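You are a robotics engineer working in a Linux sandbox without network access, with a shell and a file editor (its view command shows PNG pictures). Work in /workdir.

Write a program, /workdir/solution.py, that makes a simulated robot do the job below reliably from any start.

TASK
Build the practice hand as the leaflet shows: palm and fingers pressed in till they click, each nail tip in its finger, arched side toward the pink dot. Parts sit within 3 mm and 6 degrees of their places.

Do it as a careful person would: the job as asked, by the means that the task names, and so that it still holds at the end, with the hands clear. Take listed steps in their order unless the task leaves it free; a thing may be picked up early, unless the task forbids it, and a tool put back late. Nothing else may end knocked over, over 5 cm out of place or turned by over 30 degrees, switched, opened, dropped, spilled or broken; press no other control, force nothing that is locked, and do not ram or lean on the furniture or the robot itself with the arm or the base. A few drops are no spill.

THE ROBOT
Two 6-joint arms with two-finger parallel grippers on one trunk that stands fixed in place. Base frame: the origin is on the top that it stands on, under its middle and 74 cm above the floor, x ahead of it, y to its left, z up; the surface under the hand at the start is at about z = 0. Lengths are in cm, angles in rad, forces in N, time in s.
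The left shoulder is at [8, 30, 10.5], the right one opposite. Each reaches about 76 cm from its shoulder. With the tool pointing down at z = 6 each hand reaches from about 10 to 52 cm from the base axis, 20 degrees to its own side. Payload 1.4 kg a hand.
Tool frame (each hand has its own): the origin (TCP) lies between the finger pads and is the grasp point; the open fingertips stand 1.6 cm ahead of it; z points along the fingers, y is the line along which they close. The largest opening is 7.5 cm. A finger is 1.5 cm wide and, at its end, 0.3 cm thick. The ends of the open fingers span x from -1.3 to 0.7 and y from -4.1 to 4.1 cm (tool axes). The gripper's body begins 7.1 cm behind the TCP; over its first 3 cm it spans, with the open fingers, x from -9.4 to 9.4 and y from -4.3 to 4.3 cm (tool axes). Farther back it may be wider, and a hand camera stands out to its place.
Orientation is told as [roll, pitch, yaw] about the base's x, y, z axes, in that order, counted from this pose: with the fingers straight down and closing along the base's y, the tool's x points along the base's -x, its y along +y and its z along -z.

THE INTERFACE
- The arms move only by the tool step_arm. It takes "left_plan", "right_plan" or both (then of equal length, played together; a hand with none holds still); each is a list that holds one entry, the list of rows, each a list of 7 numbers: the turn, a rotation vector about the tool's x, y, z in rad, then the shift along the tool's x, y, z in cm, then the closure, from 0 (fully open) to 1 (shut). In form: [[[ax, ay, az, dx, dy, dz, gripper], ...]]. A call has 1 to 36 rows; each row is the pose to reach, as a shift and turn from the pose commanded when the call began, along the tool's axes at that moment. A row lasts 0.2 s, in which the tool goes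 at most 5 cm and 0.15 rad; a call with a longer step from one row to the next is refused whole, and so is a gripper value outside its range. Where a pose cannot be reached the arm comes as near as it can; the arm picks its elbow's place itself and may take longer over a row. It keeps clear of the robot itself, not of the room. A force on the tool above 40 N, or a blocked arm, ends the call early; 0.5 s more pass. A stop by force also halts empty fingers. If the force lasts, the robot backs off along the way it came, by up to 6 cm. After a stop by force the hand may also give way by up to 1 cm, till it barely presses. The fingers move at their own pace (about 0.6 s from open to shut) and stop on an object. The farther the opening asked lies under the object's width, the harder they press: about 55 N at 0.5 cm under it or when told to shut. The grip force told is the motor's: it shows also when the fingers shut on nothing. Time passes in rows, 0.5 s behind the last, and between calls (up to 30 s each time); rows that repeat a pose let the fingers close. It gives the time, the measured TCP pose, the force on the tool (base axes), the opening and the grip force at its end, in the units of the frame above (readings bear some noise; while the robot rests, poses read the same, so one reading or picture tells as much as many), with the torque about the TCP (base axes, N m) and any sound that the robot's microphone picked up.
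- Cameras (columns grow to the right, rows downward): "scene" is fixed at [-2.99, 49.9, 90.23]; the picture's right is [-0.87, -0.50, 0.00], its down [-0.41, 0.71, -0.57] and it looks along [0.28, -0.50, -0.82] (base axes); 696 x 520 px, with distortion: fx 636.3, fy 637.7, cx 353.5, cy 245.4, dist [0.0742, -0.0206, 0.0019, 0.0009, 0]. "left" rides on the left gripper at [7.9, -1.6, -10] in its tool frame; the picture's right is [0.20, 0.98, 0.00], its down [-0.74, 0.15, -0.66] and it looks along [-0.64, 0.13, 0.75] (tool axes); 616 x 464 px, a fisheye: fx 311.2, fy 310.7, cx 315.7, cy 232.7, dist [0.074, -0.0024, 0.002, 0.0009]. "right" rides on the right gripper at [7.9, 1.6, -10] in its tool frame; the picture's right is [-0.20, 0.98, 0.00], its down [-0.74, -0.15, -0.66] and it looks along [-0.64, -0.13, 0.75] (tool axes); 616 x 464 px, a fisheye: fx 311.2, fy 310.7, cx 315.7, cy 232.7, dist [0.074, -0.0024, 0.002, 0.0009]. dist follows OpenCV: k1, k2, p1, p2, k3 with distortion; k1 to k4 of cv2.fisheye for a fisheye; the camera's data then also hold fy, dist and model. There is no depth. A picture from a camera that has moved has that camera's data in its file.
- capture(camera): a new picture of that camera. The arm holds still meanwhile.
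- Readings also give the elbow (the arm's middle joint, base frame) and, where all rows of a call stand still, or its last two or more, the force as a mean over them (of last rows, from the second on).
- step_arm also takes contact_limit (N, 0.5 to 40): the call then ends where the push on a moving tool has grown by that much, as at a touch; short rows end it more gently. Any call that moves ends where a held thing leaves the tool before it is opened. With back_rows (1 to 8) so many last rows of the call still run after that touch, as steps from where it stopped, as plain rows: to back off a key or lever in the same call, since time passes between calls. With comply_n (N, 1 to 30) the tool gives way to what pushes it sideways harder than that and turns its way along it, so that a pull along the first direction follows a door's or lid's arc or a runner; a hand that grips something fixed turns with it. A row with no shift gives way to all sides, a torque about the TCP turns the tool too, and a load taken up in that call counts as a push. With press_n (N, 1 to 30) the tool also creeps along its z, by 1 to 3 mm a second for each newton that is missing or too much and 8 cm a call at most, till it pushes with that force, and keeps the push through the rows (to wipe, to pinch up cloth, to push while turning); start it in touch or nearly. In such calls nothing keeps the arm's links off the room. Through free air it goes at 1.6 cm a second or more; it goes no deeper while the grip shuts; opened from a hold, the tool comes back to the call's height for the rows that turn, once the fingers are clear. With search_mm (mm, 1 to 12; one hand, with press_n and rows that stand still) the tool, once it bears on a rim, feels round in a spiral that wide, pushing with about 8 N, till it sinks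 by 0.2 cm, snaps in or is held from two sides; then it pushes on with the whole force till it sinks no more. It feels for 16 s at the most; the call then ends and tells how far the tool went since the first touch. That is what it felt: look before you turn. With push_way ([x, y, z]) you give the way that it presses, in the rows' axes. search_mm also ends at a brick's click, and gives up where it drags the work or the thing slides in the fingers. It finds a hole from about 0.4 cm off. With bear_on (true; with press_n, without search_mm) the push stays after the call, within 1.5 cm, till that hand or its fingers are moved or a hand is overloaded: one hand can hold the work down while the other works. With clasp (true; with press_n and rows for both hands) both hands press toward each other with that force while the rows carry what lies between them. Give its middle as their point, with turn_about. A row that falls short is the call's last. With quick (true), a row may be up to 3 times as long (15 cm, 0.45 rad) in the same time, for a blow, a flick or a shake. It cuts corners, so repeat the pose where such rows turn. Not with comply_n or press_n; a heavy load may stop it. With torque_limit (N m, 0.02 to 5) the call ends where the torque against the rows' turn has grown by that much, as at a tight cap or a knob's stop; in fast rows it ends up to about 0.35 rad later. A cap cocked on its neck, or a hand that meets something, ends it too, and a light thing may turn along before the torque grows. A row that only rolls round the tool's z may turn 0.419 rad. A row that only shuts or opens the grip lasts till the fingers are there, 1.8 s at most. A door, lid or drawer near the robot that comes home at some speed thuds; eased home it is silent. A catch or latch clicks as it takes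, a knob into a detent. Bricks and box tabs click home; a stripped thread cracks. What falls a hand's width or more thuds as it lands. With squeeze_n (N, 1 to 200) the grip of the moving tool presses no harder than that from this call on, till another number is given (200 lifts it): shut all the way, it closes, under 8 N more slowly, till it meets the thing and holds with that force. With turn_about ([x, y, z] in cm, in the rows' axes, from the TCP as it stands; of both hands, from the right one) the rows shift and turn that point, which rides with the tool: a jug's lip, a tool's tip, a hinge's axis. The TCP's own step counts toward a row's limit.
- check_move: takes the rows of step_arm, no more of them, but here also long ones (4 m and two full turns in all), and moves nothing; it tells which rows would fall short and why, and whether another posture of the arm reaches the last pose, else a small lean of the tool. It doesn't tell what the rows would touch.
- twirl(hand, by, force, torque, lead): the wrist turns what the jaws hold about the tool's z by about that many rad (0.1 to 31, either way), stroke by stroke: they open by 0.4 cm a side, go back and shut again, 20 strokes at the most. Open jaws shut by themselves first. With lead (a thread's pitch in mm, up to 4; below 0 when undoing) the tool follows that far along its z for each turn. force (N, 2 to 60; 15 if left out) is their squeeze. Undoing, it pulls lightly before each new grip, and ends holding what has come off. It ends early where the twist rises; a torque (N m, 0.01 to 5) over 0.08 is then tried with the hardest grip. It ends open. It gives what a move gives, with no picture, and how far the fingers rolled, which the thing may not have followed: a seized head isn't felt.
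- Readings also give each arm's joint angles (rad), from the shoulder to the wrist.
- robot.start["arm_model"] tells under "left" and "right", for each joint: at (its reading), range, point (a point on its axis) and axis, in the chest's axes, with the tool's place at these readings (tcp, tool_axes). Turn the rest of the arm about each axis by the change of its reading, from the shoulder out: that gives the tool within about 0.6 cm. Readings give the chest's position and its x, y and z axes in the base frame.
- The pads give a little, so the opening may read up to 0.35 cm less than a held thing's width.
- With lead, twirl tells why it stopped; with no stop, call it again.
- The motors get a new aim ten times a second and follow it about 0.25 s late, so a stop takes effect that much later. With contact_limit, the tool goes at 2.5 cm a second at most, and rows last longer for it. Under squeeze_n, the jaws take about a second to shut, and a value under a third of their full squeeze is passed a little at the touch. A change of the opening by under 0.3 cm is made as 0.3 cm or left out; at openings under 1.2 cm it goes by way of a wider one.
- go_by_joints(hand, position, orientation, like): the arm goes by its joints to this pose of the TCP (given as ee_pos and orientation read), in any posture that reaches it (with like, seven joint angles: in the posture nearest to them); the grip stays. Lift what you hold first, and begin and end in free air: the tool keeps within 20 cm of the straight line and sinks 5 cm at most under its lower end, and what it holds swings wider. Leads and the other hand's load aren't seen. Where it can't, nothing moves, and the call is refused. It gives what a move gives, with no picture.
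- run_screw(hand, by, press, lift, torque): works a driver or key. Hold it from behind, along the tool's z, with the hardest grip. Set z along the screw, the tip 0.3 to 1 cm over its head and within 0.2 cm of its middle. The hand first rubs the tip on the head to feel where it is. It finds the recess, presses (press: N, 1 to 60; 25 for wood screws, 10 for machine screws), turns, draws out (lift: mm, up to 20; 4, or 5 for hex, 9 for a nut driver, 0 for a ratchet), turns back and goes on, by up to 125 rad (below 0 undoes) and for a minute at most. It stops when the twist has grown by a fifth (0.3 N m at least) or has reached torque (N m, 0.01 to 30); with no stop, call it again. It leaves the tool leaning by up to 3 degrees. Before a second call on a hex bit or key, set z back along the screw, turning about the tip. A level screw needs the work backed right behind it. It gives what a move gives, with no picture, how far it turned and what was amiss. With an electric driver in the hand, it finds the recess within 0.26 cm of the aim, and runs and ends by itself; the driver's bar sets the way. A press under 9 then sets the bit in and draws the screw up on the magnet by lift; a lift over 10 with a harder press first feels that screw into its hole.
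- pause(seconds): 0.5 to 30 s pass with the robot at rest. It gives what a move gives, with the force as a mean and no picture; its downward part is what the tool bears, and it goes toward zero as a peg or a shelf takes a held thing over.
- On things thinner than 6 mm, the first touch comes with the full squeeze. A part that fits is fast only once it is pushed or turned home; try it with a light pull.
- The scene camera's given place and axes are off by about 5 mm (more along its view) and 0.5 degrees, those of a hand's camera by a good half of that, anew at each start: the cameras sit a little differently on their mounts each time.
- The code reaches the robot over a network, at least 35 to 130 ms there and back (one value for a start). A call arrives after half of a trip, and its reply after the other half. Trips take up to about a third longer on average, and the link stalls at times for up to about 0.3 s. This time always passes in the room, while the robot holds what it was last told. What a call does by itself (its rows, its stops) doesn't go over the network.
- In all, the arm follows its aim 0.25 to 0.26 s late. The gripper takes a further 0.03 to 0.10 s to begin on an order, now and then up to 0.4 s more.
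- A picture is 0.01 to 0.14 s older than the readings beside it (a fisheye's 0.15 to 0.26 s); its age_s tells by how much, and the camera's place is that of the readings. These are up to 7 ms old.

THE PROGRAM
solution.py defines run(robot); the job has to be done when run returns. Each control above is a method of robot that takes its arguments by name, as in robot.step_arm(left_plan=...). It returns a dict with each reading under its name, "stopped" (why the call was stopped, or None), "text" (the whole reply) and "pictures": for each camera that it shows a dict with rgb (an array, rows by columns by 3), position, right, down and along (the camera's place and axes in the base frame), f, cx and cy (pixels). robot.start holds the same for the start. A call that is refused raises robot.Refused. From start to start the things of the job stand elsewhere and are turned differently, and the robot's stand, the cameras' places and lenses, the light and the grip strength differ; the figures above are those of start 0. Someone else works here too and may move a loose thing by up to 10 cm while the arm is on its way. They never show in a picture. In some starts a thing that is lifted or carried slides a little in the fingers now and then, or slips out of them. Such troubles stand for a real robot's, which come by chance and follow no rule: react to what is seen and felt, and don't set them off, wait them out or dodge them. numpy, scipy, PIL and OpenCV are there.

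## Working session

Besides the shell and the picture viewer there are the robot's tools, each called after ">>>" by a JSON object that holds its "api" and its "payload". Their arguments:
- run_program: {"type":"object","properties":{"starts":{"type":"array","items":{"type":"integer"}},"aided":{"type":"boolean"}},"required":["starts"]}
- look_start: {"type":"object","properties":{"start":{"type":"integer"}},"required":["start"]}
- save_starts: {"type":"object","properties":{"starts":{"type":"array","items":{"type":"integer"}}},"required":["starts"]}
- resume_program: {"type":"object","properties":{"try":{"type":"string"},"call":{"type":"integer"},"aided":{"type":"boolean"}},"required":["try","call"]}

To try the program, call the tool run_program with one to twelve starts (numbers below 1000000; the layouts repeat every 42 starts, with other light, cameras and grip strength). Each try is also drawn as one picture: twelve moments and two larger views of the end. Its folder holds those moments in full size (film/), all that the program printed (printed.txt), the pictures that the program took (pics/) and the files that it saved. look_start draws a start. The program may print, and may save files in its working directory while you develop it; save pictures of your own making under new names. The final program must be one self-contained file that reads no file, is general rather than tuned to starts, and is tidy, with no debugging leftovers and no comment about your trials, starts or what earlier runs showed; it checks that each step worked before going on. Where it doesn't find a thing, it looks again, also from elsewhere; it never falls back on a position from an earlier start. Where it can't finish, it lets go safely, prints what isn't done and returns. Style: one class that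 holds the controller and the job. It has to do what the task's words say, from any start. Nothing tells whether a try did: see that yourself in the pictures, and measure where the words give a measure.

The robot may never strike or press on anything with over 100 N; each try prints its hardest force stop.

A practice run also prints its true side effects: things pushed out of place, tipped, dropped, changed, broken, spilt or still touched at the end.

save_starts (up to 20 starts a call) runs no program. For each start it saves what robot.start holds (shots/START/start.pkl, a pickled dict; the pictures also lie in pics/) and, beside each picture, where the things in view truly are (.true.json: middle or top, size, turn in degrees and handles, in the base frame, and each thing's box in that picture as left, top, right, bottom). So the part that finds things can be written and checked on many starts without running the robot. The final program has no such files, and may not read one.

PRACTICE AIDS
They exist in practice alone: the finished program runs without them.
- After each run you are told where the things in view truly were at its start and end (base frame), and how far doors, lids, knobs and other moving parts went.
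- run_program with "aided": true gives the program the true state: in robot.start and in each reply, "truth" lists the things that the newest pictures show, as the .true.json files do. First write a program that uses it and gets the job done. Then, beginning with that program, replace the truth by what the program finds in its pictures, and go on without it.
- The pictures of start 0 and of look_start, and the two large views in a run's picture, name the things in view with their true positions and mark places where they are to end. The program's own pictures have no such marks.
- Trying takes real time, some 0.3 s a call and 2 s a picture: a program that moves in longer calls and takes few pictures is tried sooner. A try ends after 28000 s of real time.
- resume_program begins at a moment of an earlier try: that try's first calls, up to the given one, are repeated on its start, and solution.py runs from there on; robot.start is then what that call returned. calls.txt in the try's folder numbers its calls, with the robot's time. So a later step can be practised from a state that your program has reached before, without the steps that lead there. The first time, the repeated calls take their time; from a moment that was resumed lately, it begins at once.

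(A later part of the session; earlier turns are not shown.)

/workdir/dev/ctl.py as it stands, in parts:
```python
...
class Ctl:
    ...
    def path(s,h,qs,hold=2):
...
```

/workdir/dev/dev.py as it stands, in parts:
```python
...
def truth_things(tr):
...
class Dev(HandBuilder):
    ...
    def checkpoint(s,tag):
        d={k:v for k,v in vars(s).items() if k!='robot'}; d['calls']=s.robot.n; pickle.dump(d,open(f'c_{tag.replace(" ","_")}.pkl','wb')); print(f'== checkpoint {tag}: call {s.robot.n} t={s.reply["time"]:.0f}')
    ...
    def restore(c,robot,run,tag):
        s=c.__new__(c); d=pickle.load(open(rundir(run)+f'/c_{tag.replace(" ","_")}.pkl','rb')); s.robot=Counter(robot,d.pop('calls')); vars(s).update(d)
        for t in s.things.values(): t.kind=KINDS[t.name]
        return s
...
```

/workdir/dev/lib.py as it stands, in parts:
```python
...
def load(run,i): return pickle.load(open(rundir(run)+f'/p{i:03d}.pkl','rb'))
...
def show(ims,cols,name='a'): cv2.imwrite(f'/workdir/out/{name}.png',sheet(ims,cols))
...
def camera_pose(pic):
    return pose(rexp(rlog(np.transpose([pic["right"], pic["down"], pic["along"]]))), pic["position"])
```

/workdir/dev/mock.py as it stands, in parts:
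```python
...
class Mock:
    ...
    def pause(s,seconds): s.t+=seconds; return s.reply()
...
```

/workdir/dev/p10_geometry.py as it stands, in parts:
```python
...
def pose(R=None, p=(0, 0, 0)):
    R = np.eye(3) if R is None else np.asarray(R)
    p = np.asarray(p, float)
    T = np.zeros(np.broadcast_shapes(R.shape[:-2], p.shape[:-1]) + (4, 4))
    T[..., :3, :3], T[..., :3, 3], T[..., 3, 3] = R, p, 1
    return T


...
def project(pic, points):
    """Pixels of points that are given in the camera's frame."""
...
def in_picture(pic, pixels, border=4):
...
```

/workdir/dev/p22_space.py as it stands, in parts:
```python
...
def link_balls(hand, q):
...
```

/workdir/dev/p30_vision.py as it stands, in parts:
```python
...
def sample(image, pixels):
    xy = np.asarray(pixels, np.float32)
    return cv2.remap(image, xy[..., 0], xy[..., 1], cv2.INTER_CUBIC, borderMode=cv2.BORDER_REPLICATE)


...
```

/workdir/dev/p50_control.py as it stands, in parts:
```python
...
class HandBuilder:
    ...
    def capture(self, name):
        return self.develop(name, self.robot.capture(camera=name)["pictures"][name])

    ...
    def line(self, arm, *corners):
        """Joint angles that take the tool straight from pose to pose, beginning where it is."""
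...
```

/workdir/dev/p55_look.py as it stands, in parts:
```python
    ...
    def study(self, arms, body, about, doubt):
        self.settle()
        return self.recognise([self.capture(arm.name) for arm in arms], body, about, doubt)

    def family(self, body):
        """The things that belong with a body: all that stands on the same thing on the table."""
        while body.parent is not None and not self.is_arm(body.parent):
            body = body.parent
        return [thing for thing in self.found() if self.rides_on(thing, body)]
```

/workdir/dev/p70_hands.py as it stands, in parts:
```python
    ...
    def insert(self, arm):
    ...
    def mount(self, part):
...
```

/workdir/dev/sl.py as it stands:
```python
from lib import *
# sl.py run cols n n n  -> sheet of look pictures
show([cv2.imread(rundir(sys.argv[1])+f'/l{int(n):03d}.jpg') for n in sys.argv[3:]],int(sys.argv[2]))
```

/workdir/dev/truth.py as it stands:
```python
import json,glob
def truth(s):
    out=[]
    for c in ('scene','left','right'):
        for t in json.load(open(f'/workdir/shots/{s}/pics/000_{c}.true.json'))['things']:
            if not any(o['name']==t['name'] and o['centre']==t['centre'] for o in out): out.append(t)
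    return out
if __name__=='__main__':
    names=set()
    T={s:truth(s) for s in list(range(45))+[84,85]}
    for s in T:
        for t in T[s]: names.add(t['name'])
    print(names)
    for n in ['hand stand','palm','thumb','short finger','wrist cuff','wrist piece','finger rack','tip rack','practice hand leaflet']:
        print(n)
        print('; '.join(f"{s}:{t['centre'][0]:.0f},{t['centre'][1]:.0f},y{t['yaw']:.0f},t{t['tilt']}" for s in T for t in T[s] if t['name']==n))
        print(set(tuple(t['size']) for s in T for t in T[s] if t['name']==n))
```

```bash
cd /workdir; cat runs/022_start27/printed.txt | cut -c1-150
```

```text
      search 60 thumb+2.3/79,2.3/79 short+1.7/49,1.7/50
      look 61 thumb q0.79 try0 strain 0 r:thum83/131
pick thumb right 4.5 tool z [-0.259 -0.966  0.   ] y [-0.966  0.259  0.   ]
      look 62 thumb q0.80 try0 strain 1 r:thum84/135
   close_in miss 2.2 [-2.038 -0.097  0.364]
   close_in miss 0 [-1.732 -0.444 -1.452]
   close_in miss 0 [ 1.21  -2.894 -0.272]
   close_in miss 0 [-0.984  1.486 -0.436]
   grasp width 1.49 1.8
      look 63 thumb q0.80 try2 strain 25 r:thum84/127
      look 64 thumb q0.77 try0 strain 2 l:thum77/99 r:thum80/123
   close_in miss 2.2 [-2.032 -2.165 -2.823]
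   close_in miss 0 [-1.766  1.376 -2.003]
   close_in miss 0 [ 0.99  -1.448  0.24 ]
   grasp width 1.67 1.8
      look 65 thumb q0.76 try0 strain 1 l:thum78/126 r:thum78/90
      look 66 thumb q0.74 try1 strain 35 l:stan86/137 l:palm74/88 l:inde65/193 l:midd65/193 l:thum76/130 r:stan83/172 r:cuff79/84 r:wris76/100 r:palm7
      look 67 thumb q0.74 try0 strain 24 l:stan83/63 l:cuff81/29 l:palm69/85 l:inde75/195 l:midd69/233 l:ring30/45 l:thum73/107 r:stan83/182 r:cuff80/
   peck 0 miss ( -2.6   0.7   3.1| 0.0 -0.3  0.6) off ( -2.3   0.4   5.9|-0.0 -0.4  0.9)
      look 68 thumb q0.76 try0 strain 17 l:stan86/68 l:palm68/83 l:inde76/208 l:midd71/235 l:ring36/50 l:thum74/72 r:stan82/193 r:cuff79/83 r:wris76/1
   peck 1 miss ( -1.4   0.1   6.4| 0.8 -0.1  0.3) off ( -1.7   0.2  -0.2| 0.8  0.3  0.8)
      look 69 thumb q0.76 try0 strain 24 l:stan85/71 l:palm70/83 l:inde73/204 l:midd73/236 l:ring34/59 l:thum75/55 r:stan83/193 r:cuff80/85 r:wris76/1
   peck 2 miss ( -0.1  -0.3   5.1| 0.5 -0.2  0.1) off (  0.0  -0.3  -1.4| 0.4 -0.3  0.2)
      look 70 thumb q0.76 try0 strain 13 l:stan85/65 l:palm69/81 l:inde77/211 l:midd69/213 l:ring34/79 l:thum75/46 r:stan82/193 r:cuff79/81 r:wris76/1
   peck 3 miss ( -0.2   0.1   0.4| 0.1  0.1  0.1) off ( -0.2   0.2  -5.8| 0.0  0.1  0.5)
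      look 71 thumb q0.75 try1 strain 58 l:stan85/61 l:palm68/79 l:inde76/226 l:midd68/212 l:ring44/20 l:thum79/33 r:stan82/193 r:cuff80/80 r:wris76/1
   down ( -0.2   0.1   1.4| 0.1 -0.6  0.6)
   press 5 off ( -1.0   0.1   1.2|-0.1 -0.7  0.6) [1.5, -1.9, 3.7] None
   press 10 off ( -1.1  -0.0   0.8|-0.1 -0.6  0.7) [2.2, -2.2, 8.6] None
   press 15 off ( -1.4  -0.3   0.4|-0.1 -0.7  0.7) [2.4, -2.3, 12.9] None
      ! 419 step_arm None {'heard': 'snap'}
   press 20 off ( -2.5  -0.4  -0.8| 0.3 -0.7  0.9) [2.0, -3.3, 16.8] None
   eased ( -1.6  -0.3   0.1| 0.4 -0.9  0.8) [2.0, -5.1, -0.3]
      look 72 thumb q0.79 try0 strain 17 l:stan85/97 l:cuff83/16 l:palm78/84 l:inde72/179 l:midd67/164 l:thum79/108 r:stan83/191 r:cuff81/82 r:wris72/
   released ( -0.4   0.3  -0.1| 0.6  0.2  2.0)
== checkpoint thumb: call 425 t=752
      search 73 short+2.4/76,2.4/76
      look 74 short  q0.76 try0 strain 1 r:shor79/182
pick short finger right 4.2 tool z [0. 1. 0.] y [ 1. -0.  0.]
      look 75 short  q0.75 try0 strain 2 r:shor77/211
   close_in miss 2.2 [ 1.01  -0.451  0.208]
   close_in miss 0 [-0.625 -0.346  0.648]
   grasp width 1.67 1.8
      look 76 short  q0.76 try0 strain 4 r:shor78/251
      look 77 short  q0.78 try0 strain 18 l:shor80/117 r:shor78/246
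   close_in miss 2.2 [ 0.405  1.665 -2.138]
   close_in miss 0 [ 0.656  0.364 -0.179]
   grasp width 1.71 1.8
      look 78 short  q0.78 try0 strain 2 l:shor78/163 r:shor84/71
      look 79 short  q0.77 try0 strain 27 l:palm81/62 l:inde74/221 l:midd66/199 l:ring36/104 l:shor77/147 r:stan82/89 r:cuff80/58 r:wris78/54 r:palm76
      look 80 short  q0.75 try0 strain 23 l:stan83/28 l:palm80/68 l:inde64/277 l:midd73/184 l:ring42/45 l:shor69/43 r:stan82/89 r:cuff82/57 r:wris77/5
   peck 0 miss ( -2.0   1.1   2.3| 0.0 -0.1  0.9) off ( -1.7   1.3   4.6| 0.0 -0.1  0.9)
      look 81 short  q0.78 try0 strain 18 l:stan80/25 l:palm80/65 l:inde66/297 l:midd72/191 l:ring36/54 r:stan81/89 r:cuff81/57 r:wris77/55 r:palm74/1
   peck 1 miss (  1.7   0.9   6.5| 0.5 -0.8  0.0) off (  1.3   1.1  -0.3| 0.7 -0.8  0.4)
      look 82 short  q0.76 try0 strain 26 l:stan82/29 l:palm82/76 l:inde66/294 l:midd62/213 l:ring43/67 l:shor72/52 r:stan82/89 r:cuff83/57 r:wris76/5
   peck 2 miss ( -2.1  -1.2   6.5| 0.7 -0.6  0.4) off ( -2.1  -1.1   0.3| 0.8 -0.6  0.6)
      look 83 short  q0.73 try0 strain 26 l:stan82/34 l:palm80/73 l:inde68/325 l:midd72/176 l:ring63/21 r:stan82/88 r:cuff83/56 r:wris76/55 r:palm75/1
   peck 3 miss (  0.3  -0.3   0.4|-0.3 -0.0  0.1) off (  0.4  -0.4  -6.0|-0.2 -0.2  0.0)
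      look 84 short  q0.73 try0 strain 24 l:stan83/34 l:palm82/85 l:inde68/348 l:midd75/171 l:ring68/20 r:stan82/88 r:cuff82/56 r:wris76/54 r:palm74/1
   down (  0.4   0.2   1.6| 0.3 -0.6  0.1)
   press 5 off ( -0.2   0.9   1.5| 0.5 -0.6  0.1) [2.3, -2.6, 6.0] None
   press 10 off ( -0.7   0.7   0.8| 0.4 -0.4  0.1) [0.7, -1.5, 8.1] None
      ! 490 step_arm None {'heard': 'snap'}
   press 15 off ( -1.6  -0.1   0.1| 0.3 -0.3  0.1) [2.0, -3.9, 15.3] None
   eased ( -0.4   0.5   0.4| 0.3 -0.7  0.0) [0.7, -2.0, 0.5]
      look 85 short  q0.71 try1 strain 42 l:stan84/37 l:palm84/93 l:inde68/229 l:midd69/138 l:ring56/19 r:stan82/89 r:cuff81/57 r:wris77/55 r:palm74/1
   released (  0.2   0.1   0.3|-0.8 -0.1 -1.7)
== checkpoint short finger: call 496 t=879
```

```bash
cd /workdir/dev; python sl.py 022_start27 2 67 79 80 85; ls ../runs/022_start27/pics | tail -4
```

```text
548_left.json
548_left.png
549_right.json
549_right.png
```

View /workdir/out/a.png

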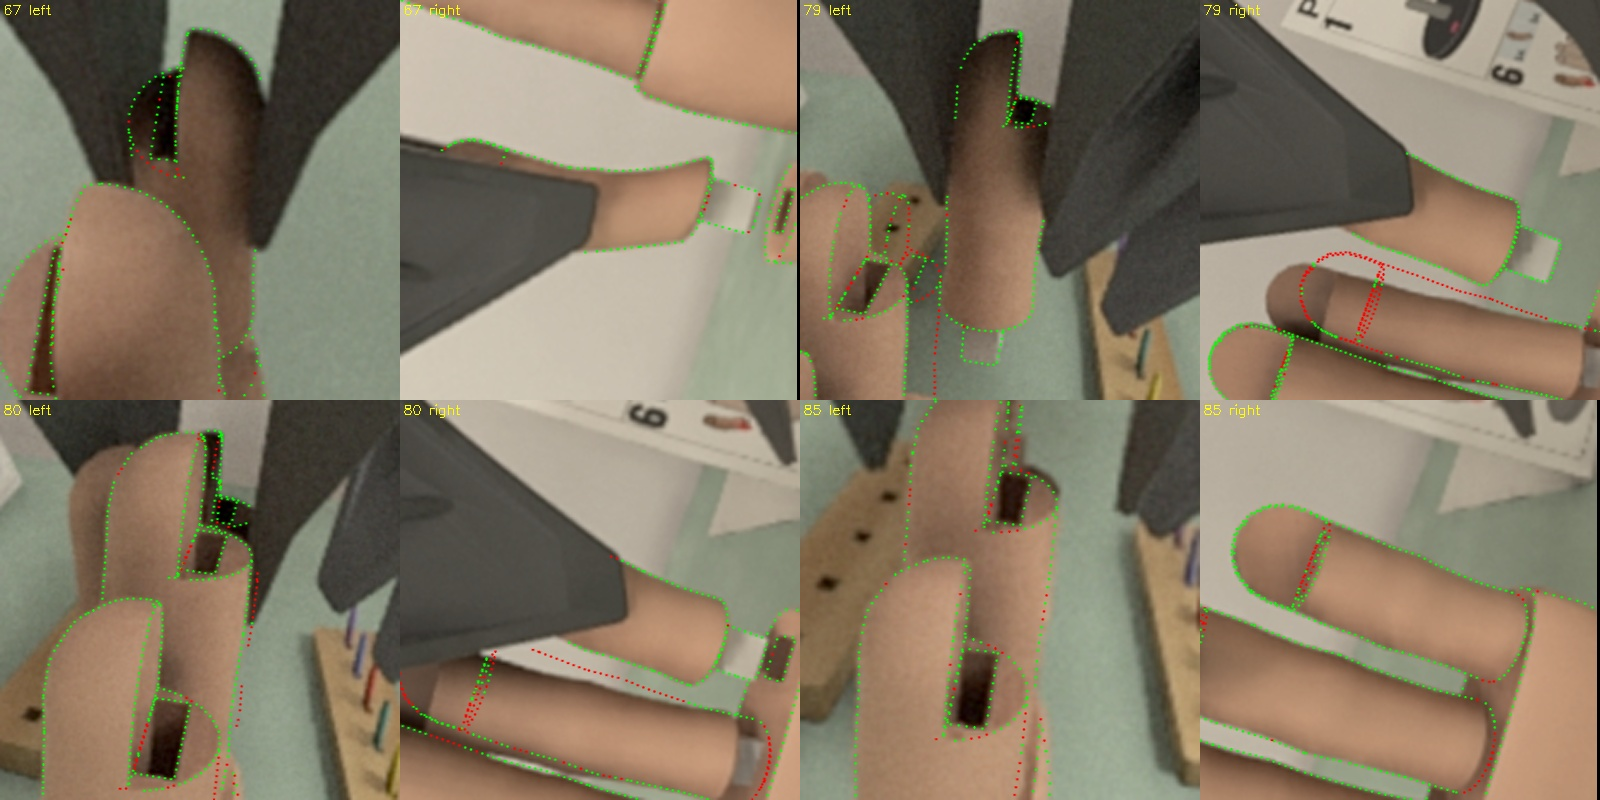

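```bash
cd /workdir; cat > solution.py <<'E'
import sys; sys.path.insert(0,'/workdir/dev')
from dev import *
def run(robot):
    s=Dev.restore(robot,'021_start27','ring finger')
    print({k:(v if k!='pictures' else list(v)) for k,v in robot.start.items() if k not in('truth','arm_model')})
    old=s.reply; r=robot.pause(seconds=0.5)
    for k in ('time','left_ee_pos','right_ee_pos','right_orientation'): print(k,old[k],r[k])
    s.study(list(s.arms.values()),s.things['ring finger'],s.family(s.things['stand']),IN_HAND)
E
```

```text
(no output)
```

>>> {"api": "resume_program", "payload": {"try": "021_start27", "call": 347, "aided": true}}

```text
start 27: the program ran to its end; ended at 620 s after 4 calls; force stops 0; side effects: none; picture: runs/023_start27/film.png
truly, at the start (base frame, cm): wrist cuff middle [37.2, 24.9, 0.5], turned 23.0 degrees; wrist piece middle [17.1, 27.8, 1.5], turned 66.0 degrees; yellow nail tip middle [23.0, -8.4, 2.2], turned -83.0 degrees; purple nail tip middle [24.7, -21.9, 2.2], turned -83.0 degrees; teal nail tip middle [23.5, -11.8, 2.2], turned -83.0 degrees; blue nail tip middle [24.3, -18.5, 2.2], turned -83.0 degrees; red nail tip middle [23.9, -15.2, 2.2], turned -83.0 degrees; palm middle [15.6, 10.0, 1.7], turned -34.0 degrees; long finger middle [39.2, -25.8, 5.3], turned -94.0 degrees; medium finger middle [40.0, -13.2, 4.8], turned -94.0 degrees; medium finger middle [39.4, -21.6, 4.8], turned -94.0 degrees; short finger middle [30.9, -17.5, 0.9], turned -147.0 degrees; thumb middle [35.0, -2.9, 0.9], turned -103.0 degrees; finger rack middle [39.7, -17.4, 0.9], turned -94.0 degrees; practice hand leaflet middle [62.6, -23.4, 13.3], turned -85.0 degrees; hand stand middle [31.0, 10.0, 3.8], turned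 -90.0 degrees
truly, at the end (base frame, cm): wrist cuff middle [31.0, 10.0, 1.9], turned -90.0 degrees; wrist piece middle [31.0, 10.0, 3.9], turned 90.0 degrees; purple nail tip middle [24.7, -21.9, 2.2], turned -83.0 degrees; teal nail tip middle [23.5, -11.8, 2.2], turned -83.0 degrees; palm middle [31.0, 11.3, 9.4], turned -90.0 degrees; long finger middle [31.0, 11.1, 16.9], turned -90.0 degrees; medium finger middle [31.0, 13.3, 16.4], turned -87.0 degrees; medium finger middle [31.6, 9.3, 16.9], turned -89.0 degrees; short finger middle [30.9, -17.5, 0.9], turned -147.0 degrees; thumb middle [35.0, -2.9, 0.9], turned -103.0 degrees; hand stand middle [31.0, 10.0, 3.8], turned -90.0 degrees; tip rack middle [23.9, -15.2, 0.7], turned -83.0 degrees; finger rack middle [39.6, -17.4, 0.9], turned -95.0 degrees
{'stopped': None, 'text': 'taken', 'time': 617.8, 'left_ee_pos': [24.65, 7.27, 16.06], 'left_orientation': [1.056, 0.365, -2.384], 'left_wrist_force': [-1.8, 1.5, 0.8], 'left_ft_torque': [0.06, 0.03, 0.05], 'left_grip_width': 3.25, 'left_gripper_force': 0.1, 'left_joint angles': [1.363, -0.613, 0.0, 2.653, 0.147, 2.22, -1.581], 'left_elbow': [3.29, 42.88, 32.1], 'right_ee_pos': [30.45, 7.1, 22.18], 'right_orientation': [0.019, -0.564, 1.365], 'right_wrist_force': [-0.9, 0.5, -2.1], 'right_ft_torque': [0.03, -0.04, -0.06], 'right_grip_width': 3.29, 'right_gripper_force': 0.1, 'right_joint angles': [0.932, 0.442, 0.0, 0.932, 1.253, 1.326, -0.374], 'right_elbow': [13.9, -19.29, 34.4], 'chest position': [0.0, 0.02, 10.49], 'chest axes': [[1.0, 0.0, 0.0], [0.0, 1.0, 0.0], [0.0, 0.0, 1.0]], 'stops so far': 1, 'taken': '', 'pictures': ['left']}
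time 617.4 619.0
left_ee_pos [24.59, 7.22, 16.01] [24.65, 7.27, 16.06]
right_ee_pos [30.54, 7.1, 22.05] [30.46, 7.1, 22.21]
right_orientation [0.021, -0.56, 1.361] [0.019, -0.565, 1.365]
      look 60 ring f q0.76 try2 strain 40 l:stan75/167 l:cuff76/95 l:wris77/72 l:palm72/265 l:inde71/128 l:midd64/231 l:ring78/92 r:stan83/56 r:cuff84/23 r:wris77/34 r:palm69/227 r:inde72/44 r:midd70/123 r:ring78/179
```

```bash
cd /workdir
cat > solution.py <<'E'
import sys; sys.path.insert(0,'/workdir/dev')
from dev import *
def run(robot):
    s=Dev.restore(robot,'022_start27','short finger')
    for n in ('blue nail','purple nail','red nail'):
        try: s.mount(s.things[n]); s.checkpoint(n)
        except Trouble as t: print('TROUBLE',t); break
E
```

```text
(no output)
```

>>> {"api": "resume_program", "payload": {"try": "022_start27", "call": 496, "aided": true}}

```text
start 27: the program crashed; ended at 1149 s after 132 calls; force stops 0; side effects: none; picture: runs/024_start27/film.png
truly, at the start (base frame, cm): wrist cuff middle [37.2, 24.9, 0.5], turned 23.0 degrees; wrist piece middle [17.1, 27.8, 1.5], turned 66.0 degrees; yellow nail tip middle [23.0, -8.4, 2.2], turned -83.0 degrees; purple nail tip middle [24.7, -21.9, 2.2], turned -83.0 degrees; teal nail tip middle [23.5, -11.8, 2.2], turned -83.0 degrees; blue nail tip middle [24.3, -18.5, 2.2], turned -83.0 degrees; red nail tip middle [23.9, -15.2, 2.2], turned -83.0 degrees; palm middle [15.6, 10.0, 1.7], turned -34.0 degrees; long finger middle [39.2, -25.8, 5.3], turned -94.0 degrees; medium finger middle [40.0, -13.2, 4.8], turned -94.0 degrees; medium finger middle [39.4, -21.6, 4.8], turned -94.0 degrees; short finger middle [30.9, -17.5, 0.9], turned -147.0 degrees; thumb middle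 [35.0, -2.9, 0.9], turned -103.0 degrees; finger rack middle [39.7, -17.4, 0.9], turned -94.0 degrees; practice hand leaflet middle [62.6, -23.4, 13.3], turned -85.0 degrees; hand stand middle [31.0, 10.0, 3.8], turned -90.0 degrees
truly, at the end (base frame, cm): wrist cuff middle [31.0, 10.0, 1.9], turned -90.0 degrees; wrist piece middle [31.0, 10.0, 3.9], turned 90.0 degrees; yellow nail tip middle [23.0, -8.4, 2.2], turned -83.0 degrees; purple nail tip middle [24.7, -21.9, 2.2], turned -83.0 degrees; teal nail tip middle [23.4, -11.8, 2.2], turned -83.0 degrees; blue nail tip middle [49.8, 7.8, 0.2], turned -32.0 degrees; red nail tip middle [23.9, -15.2, 2.2], turned -83.0 degrees; palm middle [31.0, 11.3, 9.4], turned -90.0 degrees; long finger middle [31.0, 11.1, 16.9], turned -90.0 degrees; medium finger middle [31.0, 13.3, 16.4], turned -87.0 degrees; medium finger middle [31.0, 8.9, 16.5], turned -89.0 degrees; short finger middle [26.0, -6.9, 0.9], turned 1.0 degrees; thumb middle [35.5, 19.1, 1.0], turned 4.0 degrees; tip rack middle [23.9, -15.2, 0.7], turned -83.0 degrees; finger rack middle [39.6, -17.4, 0.9], turned -95.0 degrees; hand stand middle [31.0, 10.0, 3.8], turned -90.0 degrees
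 r:red 75/42 r:purp56/24
      look 99 purple q0.46 try5 strain 1 r:tip 85/232 r:red 74/42 r:purp58/24
pick purple nail left 11.4 tool z [ 0.643  0.    -0.766] y [0. 1. 0.]
      look 100 purple q0.72 try0 strain 1 l:tip 86/144 l:red 81/84 l:purp79/62
   close_in miss 2.2 [-11.15    4.254 -15.89 ]
   close_in miss 0 [ -5.678   0.429 -15.022]
   close_in miss 0 [ -2.829  -0.187 -14.83 ]
   close_in miss 0 [  0.368  -0.705 -15.123]
   close_in miss 0 [ -0.785  -1.048 -14.697]
TROUBLE the jaws don't get round the purple nail
      look 101 tip ra q0.80 try0 strain 6 r:tip 81/421 r:yell73/46 r:teal68/40 r:red 78/42 r:purp64/31
      look 102 purple q0.54 try5 strain 3 r:tip 82/420 r:yell73/49 r:teal68/42 r:red 77/43 r:purp65/31
pick purple nail left 11.4 tool z [ 0.643  0.    -0.766] y [0. 1. 0.]
      look 103 purple q0.75 try0 strain 1 l:tip 86/138 l:red 81/74 l:purp82/63
   close_in miss 2.2 [-12.122   3.404 -15.289]
   close_in miss 0 [ -6.313   1.564 -15.053]
   close_in miss 0 [ -1.046   0.331 -14.829]
   close_in miss 0 [ -2.474  -0.263 -14.426]
   close_in miss 0 [  0.973  -1.065 -13.883]
TROUBLE the jaws don't get round the purple nail
      look 104 tip ra q0.81 try0 strain 2 r:tip 83/221 r:purp62/51
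      look 105 purple q0.55 try5 strain 0 r:tip 83/221 r:purp62/51
pick purple nail left 11.4 tool z [ 0.643  0.    -0.766] y [0. 1. 0.]
      look 106 purple q0.74 try0 strain 1 l:tip 86/140 l:red 79/66 l:purp81/64
   close_in miss 2.2 [-12.568   3.183 -14.803]
   close_in miss 0 [ -7.655   2.233 -13.971]
   close_in miss 0 [ -0.252   0.882 -13.266]
   close_in miss 0 [ -1.24    0.407 -14.813]
   close_in miss 0 [ -1.471   0.429 -14.26 ]
TROUBLE the jaws don't get round the purple nail
Traceback (most recent call last):
  File "solution.py", line 6, in run
    try: s.mount(s.things[n]); s.checkpoint(n)
         ~~~~~~~^^^^^^^^^^^^^
  File "all", line 1797, in mount
    if np.isfinite(self.place_costs(arm, part, [self.present_hold(arm)]).min()):
                                                ~~~~~~~~~~~~~~~~~^^^^^
  File "all", line 1681, in present_hold
    return SimpleNamespace(**dict(vars(arm.hold), T=inv(arm.held.T)))
                                       ^^^^^^^^
AttributeError: 'types.SimpleNamespace' object has no attribute 'hold'
```

```bash
cd /workdir; cat runs/024_start27/printed.txt | sed -E 's/ [lr]:(stan|cuff|wris|palm)[0-9]+\/[0-9]+//g' | cut -c1-150
```

```text
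      look 86 tip ra q0.82 try0 strain 5 r:tip 85/224 r:red 72/40 r:blue58/52 r:purp63/50
      look 87 blue n q0.51 try5 strain 1 r:tip 85/223 r:red 71/40 r:blue57/52 r:purp65/49
pick blue nail left 0.9 tool z [ 0.643  0.    -0.766] y [0. 1. 0.]
      look 88 blue n q0.73 try0 strain 4 l:tip 85/165 l:teal79/70 l:red 81/72 l:blue81/56 l:purp78/47
   close_in miss 2.2 [-10.158   4.719 -13.79 ]
   close_in miss 0 [ -4.592   0.897 -13.419]
   close_in miss 0 [ -2.098   0.377 -12.38 ]
   close_in miss 0 [  0.172  -0.905 -12.982]
   close_in miss 0 [ -0.975  -0.812 -13.339]
TROUBLE the jaws don't get round the blue nail
      look 89 tip ra q0.83 try0 strain 2 r:tip 84/401 r:yell77/36 r:teal76/55 r:red 78/42 r:blue74/42 r:purp73/44
      look 90 blue n q0.63 try0 strain 1 r:tip 84/402 r:yell77/36 r:teal78/54 r:red 78/42 r:blue72/45 r:purp73/44
pick blue nail right 0.9 tool z [-0.643  0.    -0.766] y [ 0. -1.  0.]
      look 91 blue n q0.68 try0 strain 3 r:tip 85/240 r:yell40/31 r:teal66/40 r:red 75/45 r:blue76/56 r:purp73/82
   close_in miss 2.2 [ 1.096 -0.74  -0.323]
   close_in miss 0 [ 0.879 -0.776 -0.023]
   grasp width 0.15 0.32
      look 92 blue n q0.74 try0 strain 0 r:blue80/74
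      look 93 blue n q0.72 try1 strain 114 r:midd64/75 r:ring72/119 r:thum1/18 r:shor19/154 r:blue81/78 l:inde79/171 l:midd82/177 l:ring74/181 l:thum1
      look 94 blue n q0.76 try1 strain 56 r:midd78/25 r:ring65/69 r:shor35/141 r:blue83/56 l:inde78/165 l:midd82/175 l:ring72/181 l:thum11/139 l:shor1
   peck 0 miss ( -0.7   1.4  -6.3|-0.6 -0.8  0.1) off ( -1.3   0.2  -3.1|-0.4 -1.0  3.1)
      look 95 blue n q0.63 try5 strain 66 r:midd53/19 r:ring54/66 r:shor21/134 r:blue73/29 l:inde78/164 l:midd81/174 l:ring76/188 l:thum9/139 l:shor19
   down ( -0.2   3.5 -10.9| 0.2  0.9 -0.8)
      ! 549 step_arm None {'heard': 'thud'}
      look 96 blue n q0.16 try5 strain 56 r:midd79/21 r:ring46/60 r:shor20/133 r:blue21/45 l:inde78/163 l:midd81/173 l:ring77/187 l:thum12/139 l:shor1
   released ( -0.2   3.5 -10.9| 0.2  0.9 -0.8)
== checkpoint blue nail: call 553 t=988
pick purple nail left 11.4 tool z [ 0.643  0.    -0.766] y [0. 1. 0.]
      look 97 purple q0.76 try0 strain 3 l:tip 85/136 l:red 80/71 l:purp83/64
   close_in miss 2.2 [-12.257   3.791 -15.679]
   close_in miss 0 [ -5.162   1.017 -14.417]
   close_in miss 0 [ -2.767   0.527 -14.89 ]
   close_in miss 0 [ -0.912  -0.533 -15.358]
   close_in miss 0 [  0.181  -0.795 -14.513]
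TROUBLE the jaws don't get round the purple nail
      look 98 tip ra q0.83 try0 strain 4 r:tip 85/232 r:red 75/42 r:purp56/24
      look 99 purple q0.46 try5 strain 1 r:tip 85/232 r:red 74/42 r:purp58/24
pick purple nail left 11.4 tool z [ 0.643  0.    -0.766] y [0. 1. 0.]
      look 100 purple q0.72 try0 strain 1 l:tip 86/144 l:red 81/84 l:purp79/62
   close_in miss 2.2 [-11.15    4.254 -15.89 ]
   close_in miss 0 [ -5.678   0.429 -15.022]
   close_in miss 0 [ -2.829  -0.187 -14.83 ]
   close_in miss 0 [  0.368  -0.705 -15.123]
   close_in miss 0 [ -0.785  -1.048 -14.697]
TROUBLE the jaws don't get round the purple nail
      look 101 tip ra q0.80 try0 strain 6 r:tip 81/421 r:yell73/46 r:teal68/40 r:red 78/42 r:purp64/31
      look 102 purple q0.54 try5 strain 3 r:tip 82/420 r:yell73/49 r:teal68/42 r:red 77/43 r:purp65/31
pick purple nail left 11.4 tool z [ 0.643  0.    -0.766] y [0. 1. 0.]
      look 103 purple q0.75 try0 strain 1 l:tip 86/138 l:red 81/74 l:purp82/63
   close_in miss 2.2 [-12.122   3.404 -15.289]
   close_in miss 0 [ -6.313   1.564 -15.053]
   close_in miss 0 [ -1.046   0.331 -14.829]
   close_in miss 0 [ -2.474  -0.263 -14.426]
   close_in miss 0 [  0.973  -1.065 -13.883]
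TROUBLE the jaws don't get round the purple nail
      look 104 tip ra q0.81 try0 strain 2 r:tip 83/221 r:purp62/51
      look 105 purple q0.55 try5 strain 0 r:tip 83/221 r:purp62/51
pick purple nail left 11.4 tool z [ 0.643  0.    -0.766] y [0. 1. 0.]
      look 106 purple q0.74 try0 strain 1 l:tip 86/140 l:red 79/66 l:purp81/64
   close_in miss 2.2 [-12.568   3.183 -14.803]
   close_in miss 0 [ -7.655   2.233 -13.971]
   close_in miss 0 [ -0.252   0.882 -13.266]
   close_in miss 0 [ -1.24    0.407 -14.813]
   close_in miss 0 [ -1.471   0.429 -14.26 ]
TROUBLE the jaws don't get round the purple nail
Traceback (most recent call last):
  File "solution.py", line 6, in run
    try: s.mount(s.things[n]); s.checkpoint(n)
         ~~~~~~~^^^^^^^^^^^^^
  File "all", line 1797, in mount
    if np.isfinite(self.place_costs(arm, part, [self.present_hold(arm)]).min()):
                                                ~~~~~~~~~~~~~~~~~^^^^^
  File "all", line 1681, in present_hold
    return SimpleNamespace(**dict(vars(arm.hold), T=inv(arm.held.T)))
                                       ^^^^^^^^
AttributeError: 'types.SimpleNamespace' object has no attribute 'hold'
```

```bash
cd /workdir
cat > solution.py <<'E'
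import sys; sys.path.insert(0,'/workdir/dev')
from dev import *
def run(robot):
    print({k:(v if k!='pictures' else list(v)) for k,v in robot.start.items() if k not in('truth','arm_model')})
    r=robot.pause(seconds=0.5)
    T=pose(Rotation.from_euler("xyz", r["left_orientation"]).as_matrix() @ DOWN,r['left_ee_pos']); q=ik('left',T); print(q); print(link_balls('left',q))
    for c in ('scene','left','right'): robot.capture(camera=c)
E
```

```text
(no output)
```

>>> {"api": "resume_program", "payload": {"try": "016_start5", "call": 157, "aided": true}}

```text
start 5: the program ran to its end; ended at 394 s after 4 calls; force stops 0; side effects: none; picture: runs/025_start5/film.png
truly, at the start (base frame, cm): wrist cuff middle [4.1, 11.6, 0.5], turned 76.0 degrees; wrist piece middle [10.9, -7.1, 1.5], turned -6.0 degrees; yellow nail tip middle [36.3, -20.6, 2.2], turned -19.0 degrees; purple nail tip middle [49.2, -25.0, 2.2], turned -19.0 degrees; teal nail tip middle [39.5, -21.7, 2.2], turned -19.0 degrees; blue nail tip middle [46.0, -23.9, 2.2], turned -19.0 degrees; red nail tip middle [42.7, -22.8, 2.2], turned -19.0 degrees; palm middle [14.7, 7.4, 1.7], turned 30.0 degrees; long finger middle [53.4, -19.5, 5.3], turned -52.0 degrees; medium finger middle [45.6, -9.6, 4.8], turned -52.0 degrees; medium finger middle [50.8, -16.2, 4.8], turned -52.0 degrees; short finger middle [61.7, -12.8, 0.9], turned 105.0 degrees; thumb middle [46.6, 6.7, 0.9], turned -142.0 degrees; tip rack middle [42.7, -22.8, 0.7], turned -19.0 degrees; finger rack middle [48.2, -12.9, 0.9], turned -52.0 degrees; hand stand middle [29.0, 0.7, 3.8], turned -45.0 degrees
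truly, at the end (base frame, cm): wrist cuff middle [4.1, 11.6, 0.5], turned 76.0 degrees; wrist piece middle [10.9, -7.1, 1.5], turned -6.0 degrees; yellow nail tip middle [36.3, -20.6, 2.2], turned -19.0 degrees; purple nail tip middle [49.2, -25.0, 2.2], turned -19.0 degrees; teal nail tip middle [39.5, -21.7, 2.2], turned -19.0 degrees; blue nail tip middle [46.0, -23.9, 2.2], turned -19.0 degrees; red nail tip middle [42.7, -22.8, 2.2], turned -19.0 degrees; palm middle [14.7, 7.4, 1.7], turned 30.0 degrees; long finger middle [53.4, -19.5, 5.3], turned -52.0 degrees; medium finger middle [45.6, -9.6, 4.8], turned -52.0 degrees; medium finger middle [50.8, -16.2, 4.8], turned -52.0 degrees; short finger middle [61.7, -12.8, 0.9], turned 105.0 degrees; thumb middle [46.6, 6.7, 0.9], turned -142.0 degrees; practice hand leaflet middle [69.8, 7.3, 13.3], turned -50.0 degrees; tip rack middle [42.7, -22.8, 0.7], turned -19.0 degrees
02]\nleft_grip_width: 7.5\nleft_gripper_force: 0.0\nleft_joint angles: [-0.454, 0.25, 0.0, 1.34, 1.072, 0.944, 1.319]\nleft_elbow: [13.7, 33.71, 36.11]\nright_ee_pos: [29.73, -43.13, 34.11]\nright_orientation: [-0.002, -1.036, -0.505]\nright_wrist_force: [0.2, 0.4, -0.4]\nright_ft_torque: [0.02, 0.01, 0.01]\nright_grip_width: 7.5\nright_gripper_force: 0.1\nright_joint angles: [-0.506, -0.494, 0.0, 1.597, 1.002, 1.571, -0.002]\nright_elbow: [-3.2, -24.9, 33.82]\nleft joints allow a turn about the tool's z of: [3.491, -0.698]\nthe left forearm leant on something, up to 46 N\nchest position: [0.0, 0.02, 10.5]\nchest axes: [[1.0, -0.0001, 0.0001], [0.0001, 1.0, 0.0001], [-0.0001, -0.0001, 1.0]]\nhardest press of base, trunk or arm so far: 46 N\nstops so far: 1\nstopped in row 18 (left hand): the arm was blocked (forearm on something outside);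 the commanded pose is now the measured one", 'time': 392.9, 'left_ee_pos': [48.31, 35.94, 24.85], 'left_orientation': [-0.677, 0.399, 1.471], 'left_wrist_force': [2.5, 2.1, 3.8], 'left_ft_torque': [-0.13, 0.01, 0.02], 'left_grip_width': 7.5, 'left_gripper_force': 0.0, 'left_joint angles': [-0.454, 0.25, 0.0, 1.34, 1.072, 0.944, 1.319], 'left_elbow': [13.7, 33.71, 36.11], 'right_ee_pos': [29.73, -43.13, 34.11], 'right_orientation': [-0.002, -1.036, -0.505], 'right_wrist_force': [0.2, 0.4, -0.4], 'right_ft_torque': [0.02, 0.01, 0.01], 'right_grip_width': 7.5, 'right_gripper_force': 0.1, 'right_joint angles': [-0.506, -0.494, 0.0, 1.597, 1.002, 1.571, -0.002], 'right_elbow': [-3.2, -24.9, 33.82], "left joints allow a turn about the tool's z of": [3.491, -0.698], 'the left forearm leant on something, up to 46 N': '', 'chest position': [0.0, 0.02, 10.5], 'chest axes': [[1.0, -0.0001, 0.0001], [0.0001, 1.0, 0.0001], [-0.0001, -0.0001, 1.0]], 'hardest press of base, trunk or arm so far': '46 N', 'stops so far': 1, 'stopped in row 18 (left hand)': 'the arm was blocked (forearm on something outside); the commanded pose is now the measured one', 'pictures': []}
[ 0.454  0.248  1.342  1.068 -0.62  -1.299]
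[[ 7.797 30.878 10.5    5.5  ]
 [ 8.96  31.446 15.619  4.5  ]
 [10.123 32.014 20.738  4.   ]
 [11.287 32.582 25.857  4.   ]
 [12.45  33.15  30.976  4.5  ]
 [13.613 33.718 36.094  5.2  ]
 [14.796 34.296 42.039  4.5  ]
 [19.202 36.447 41.954  4.   ]
 [23.608 38.599 41.87   3.6  ]
 [28.014 40.75  41.785  3.6  ]
 [31.98  42.687 41.709  3.8  ]
 [35.725 44.515 41.637  4.2  ]
 [43.193 48.162 37.645  4.   ]
 [40.453 46.824 40.222  3.2  ]]
```

```bash
cd /workdir/dev; ls ../runs/025_start5/pics | tail -6; python -c "
from lib import *
fs=sorted(glob.glob('/workdir/runs/025_start5/pics/*.png'))[-3:]
show([cv2.imread(f) for f in fs],3)
import json
for f in fs: d=json.load(open(f[:-3]+'json')); print(f[-14:],d['position'],d['along'])
P=np.array([pickle.load(open(f'/workdir/shots/{n}/start.pkl','rb'))['pictures']['scene']['position'] for n in list(range(45))+[84,85]]); print(P.round(0).tolist())"
```

```text
195_scene.json
195_scene.png
196_left.json
196_left.png
197_right.json
197_right.png
/195_scene.png [-35.73, 31.87, 68.05] [0.6419, -0.4223, -0.64]
s/196_left.png [42.69, 32.54, 35.84] [0.4096, 0.3062, -0.8594]
/197_right.png [19.37, -35.61, 32.41] [0.7909, -0.5882, 0.169]
[[-3.0, 50.0, 90.0], [-38.0, 76.0, 145.0], [-25.0, 67.0, 42.0], [-14.0, -15.0, 139.0], [4.0, 11.0, 112.0], [-36.0, 32.0, 68.0], [-12.0, -15.0, 141.0], [-54.0, 122.0, 114.0], [-20.0, 52.0, 81.0], [-26.0, 29.0, 96.0], [1.0, 81.0, 105.0], [-41.0, -76.0, 41.0], [-70.0, 102.0, 107.0], [8.0, -2.0, 110.0], [-23.0, 45.0, 75.0], [-35.0, 63.0, 68.0], [-0.0, -42.0, 86.0], [7.0, 5.0, 108.0], [-28.0, 43.0, 68.0], [-47.0, 73.0, 88.0], [-63.0, 117.0, 82.0], [13.0, 81.0, 110.0], [-12.0, -33.0, 137.0], [-35.0, -22.0, 73.0], [-39.0, 58.0, 37.0], [-18.0, 0.0, 143.0], [-8.0, 79.0, 110.0], [5.0, -24.0, 105.0], [-22.0, 54.0, 122.0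], [13.0, -6.0, 113.0], [-19.0, 28.0, 93.0], [-24.0, 101.0, 125.0], [-66.0, 74.0, 69.0], [-1.0, 63.0, 79.0], [6.0, 7.0, 109.0], [-30.0, 85.0, 78.0], [-57.0, 64.0, 87.0], [-68.0, 106.0, 107.0], [-39.0, 47.0, 82.0], [-22.0, 93.0, 92.0], [-8.0, -17.0, 145.0], [-13.0, 120.0, 124.0], [-26.0, 78.0, 105.0], [-50.0, 108.0, 109.0], [4.0, -10.0, 108.0], [-4.0, 50.0, 90.0], [-22.0, 48.0, 70.0]]
```

View /workdir/out/a.png

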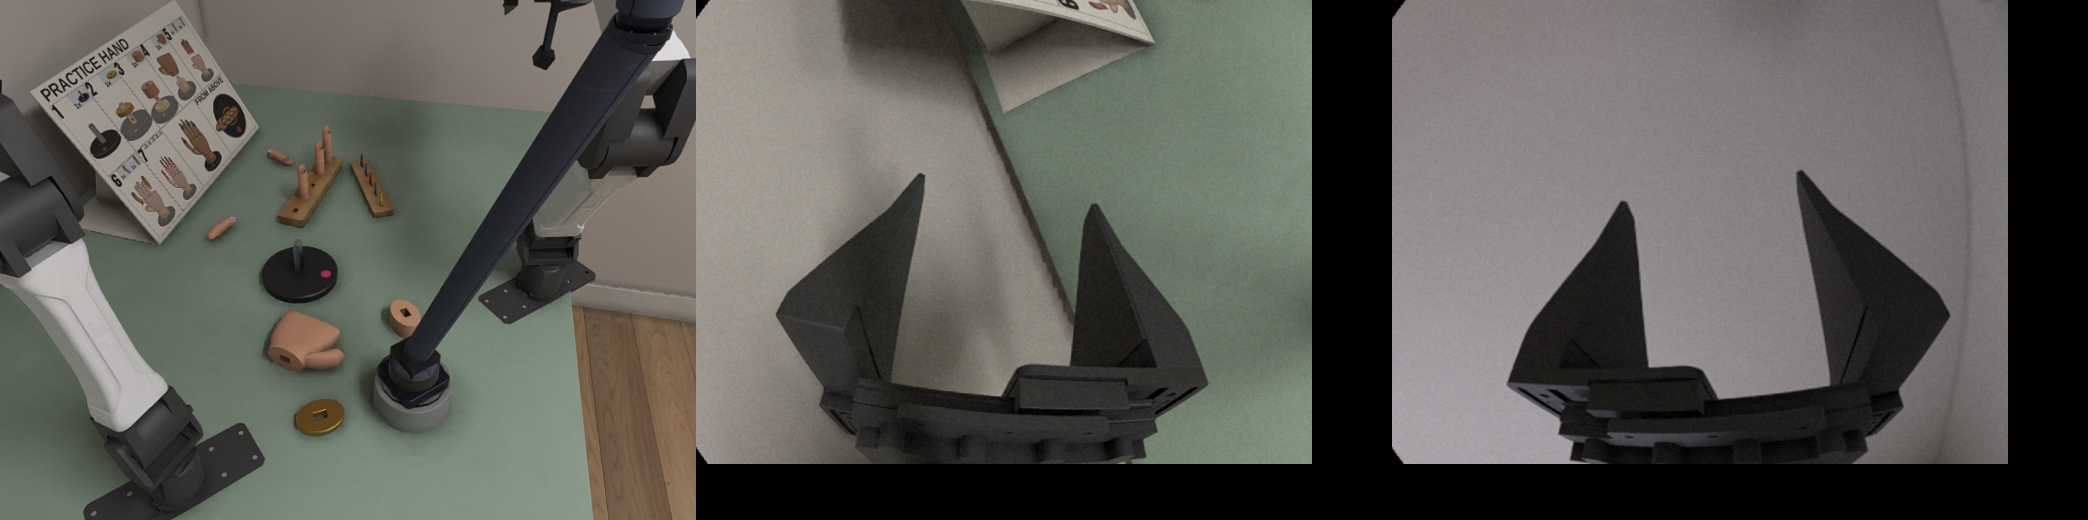

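```bash
cd /workdir/dev; cat > w1.py <<'E'
from dev import *
ims=[]
for n in range(42):
    st=pickle.load(open(f'/workdir/shots/{n}/start.pkl','rb')); W=truth_things(truth(n))
    x,y=np.meshgrid(np.arange(-30,100,.7),np.arange(80,-90,-.7)); P=np.stack([x,y,0*x],-1)
    pic=st['pictures']['scene']; L=app(inv(camera_pose(pic)),P); px=project(pic,L); ok=in_picture(pic,px)&(L[...,2]>1)
    im=(sample(pic['rgb'],px)*ok[...,None])[...,::-1].copy()
    c=lambda p:(int((p[0]+30)/.7),int((80-p[1])/.7))
    cv2.circle(im,c((0,0)),3,(0,0,255),-1); cv2.line(im,c((78,80)),c((78,-53)),(0,0,255)); cv2.line(im,c((-30,-53)),c((78,-53)),(0,0,255))
    if 'stand' in W: cv2.circle(im,c(W['stand'][:2,3]),3,(255,0,255),-1)
    cv2.putText(im,str(n),(3,14),0,0.5,(0,255,255),1); ims.append(im)
show(ims,11)
E
python w1.py
```

```text
(no output)
```

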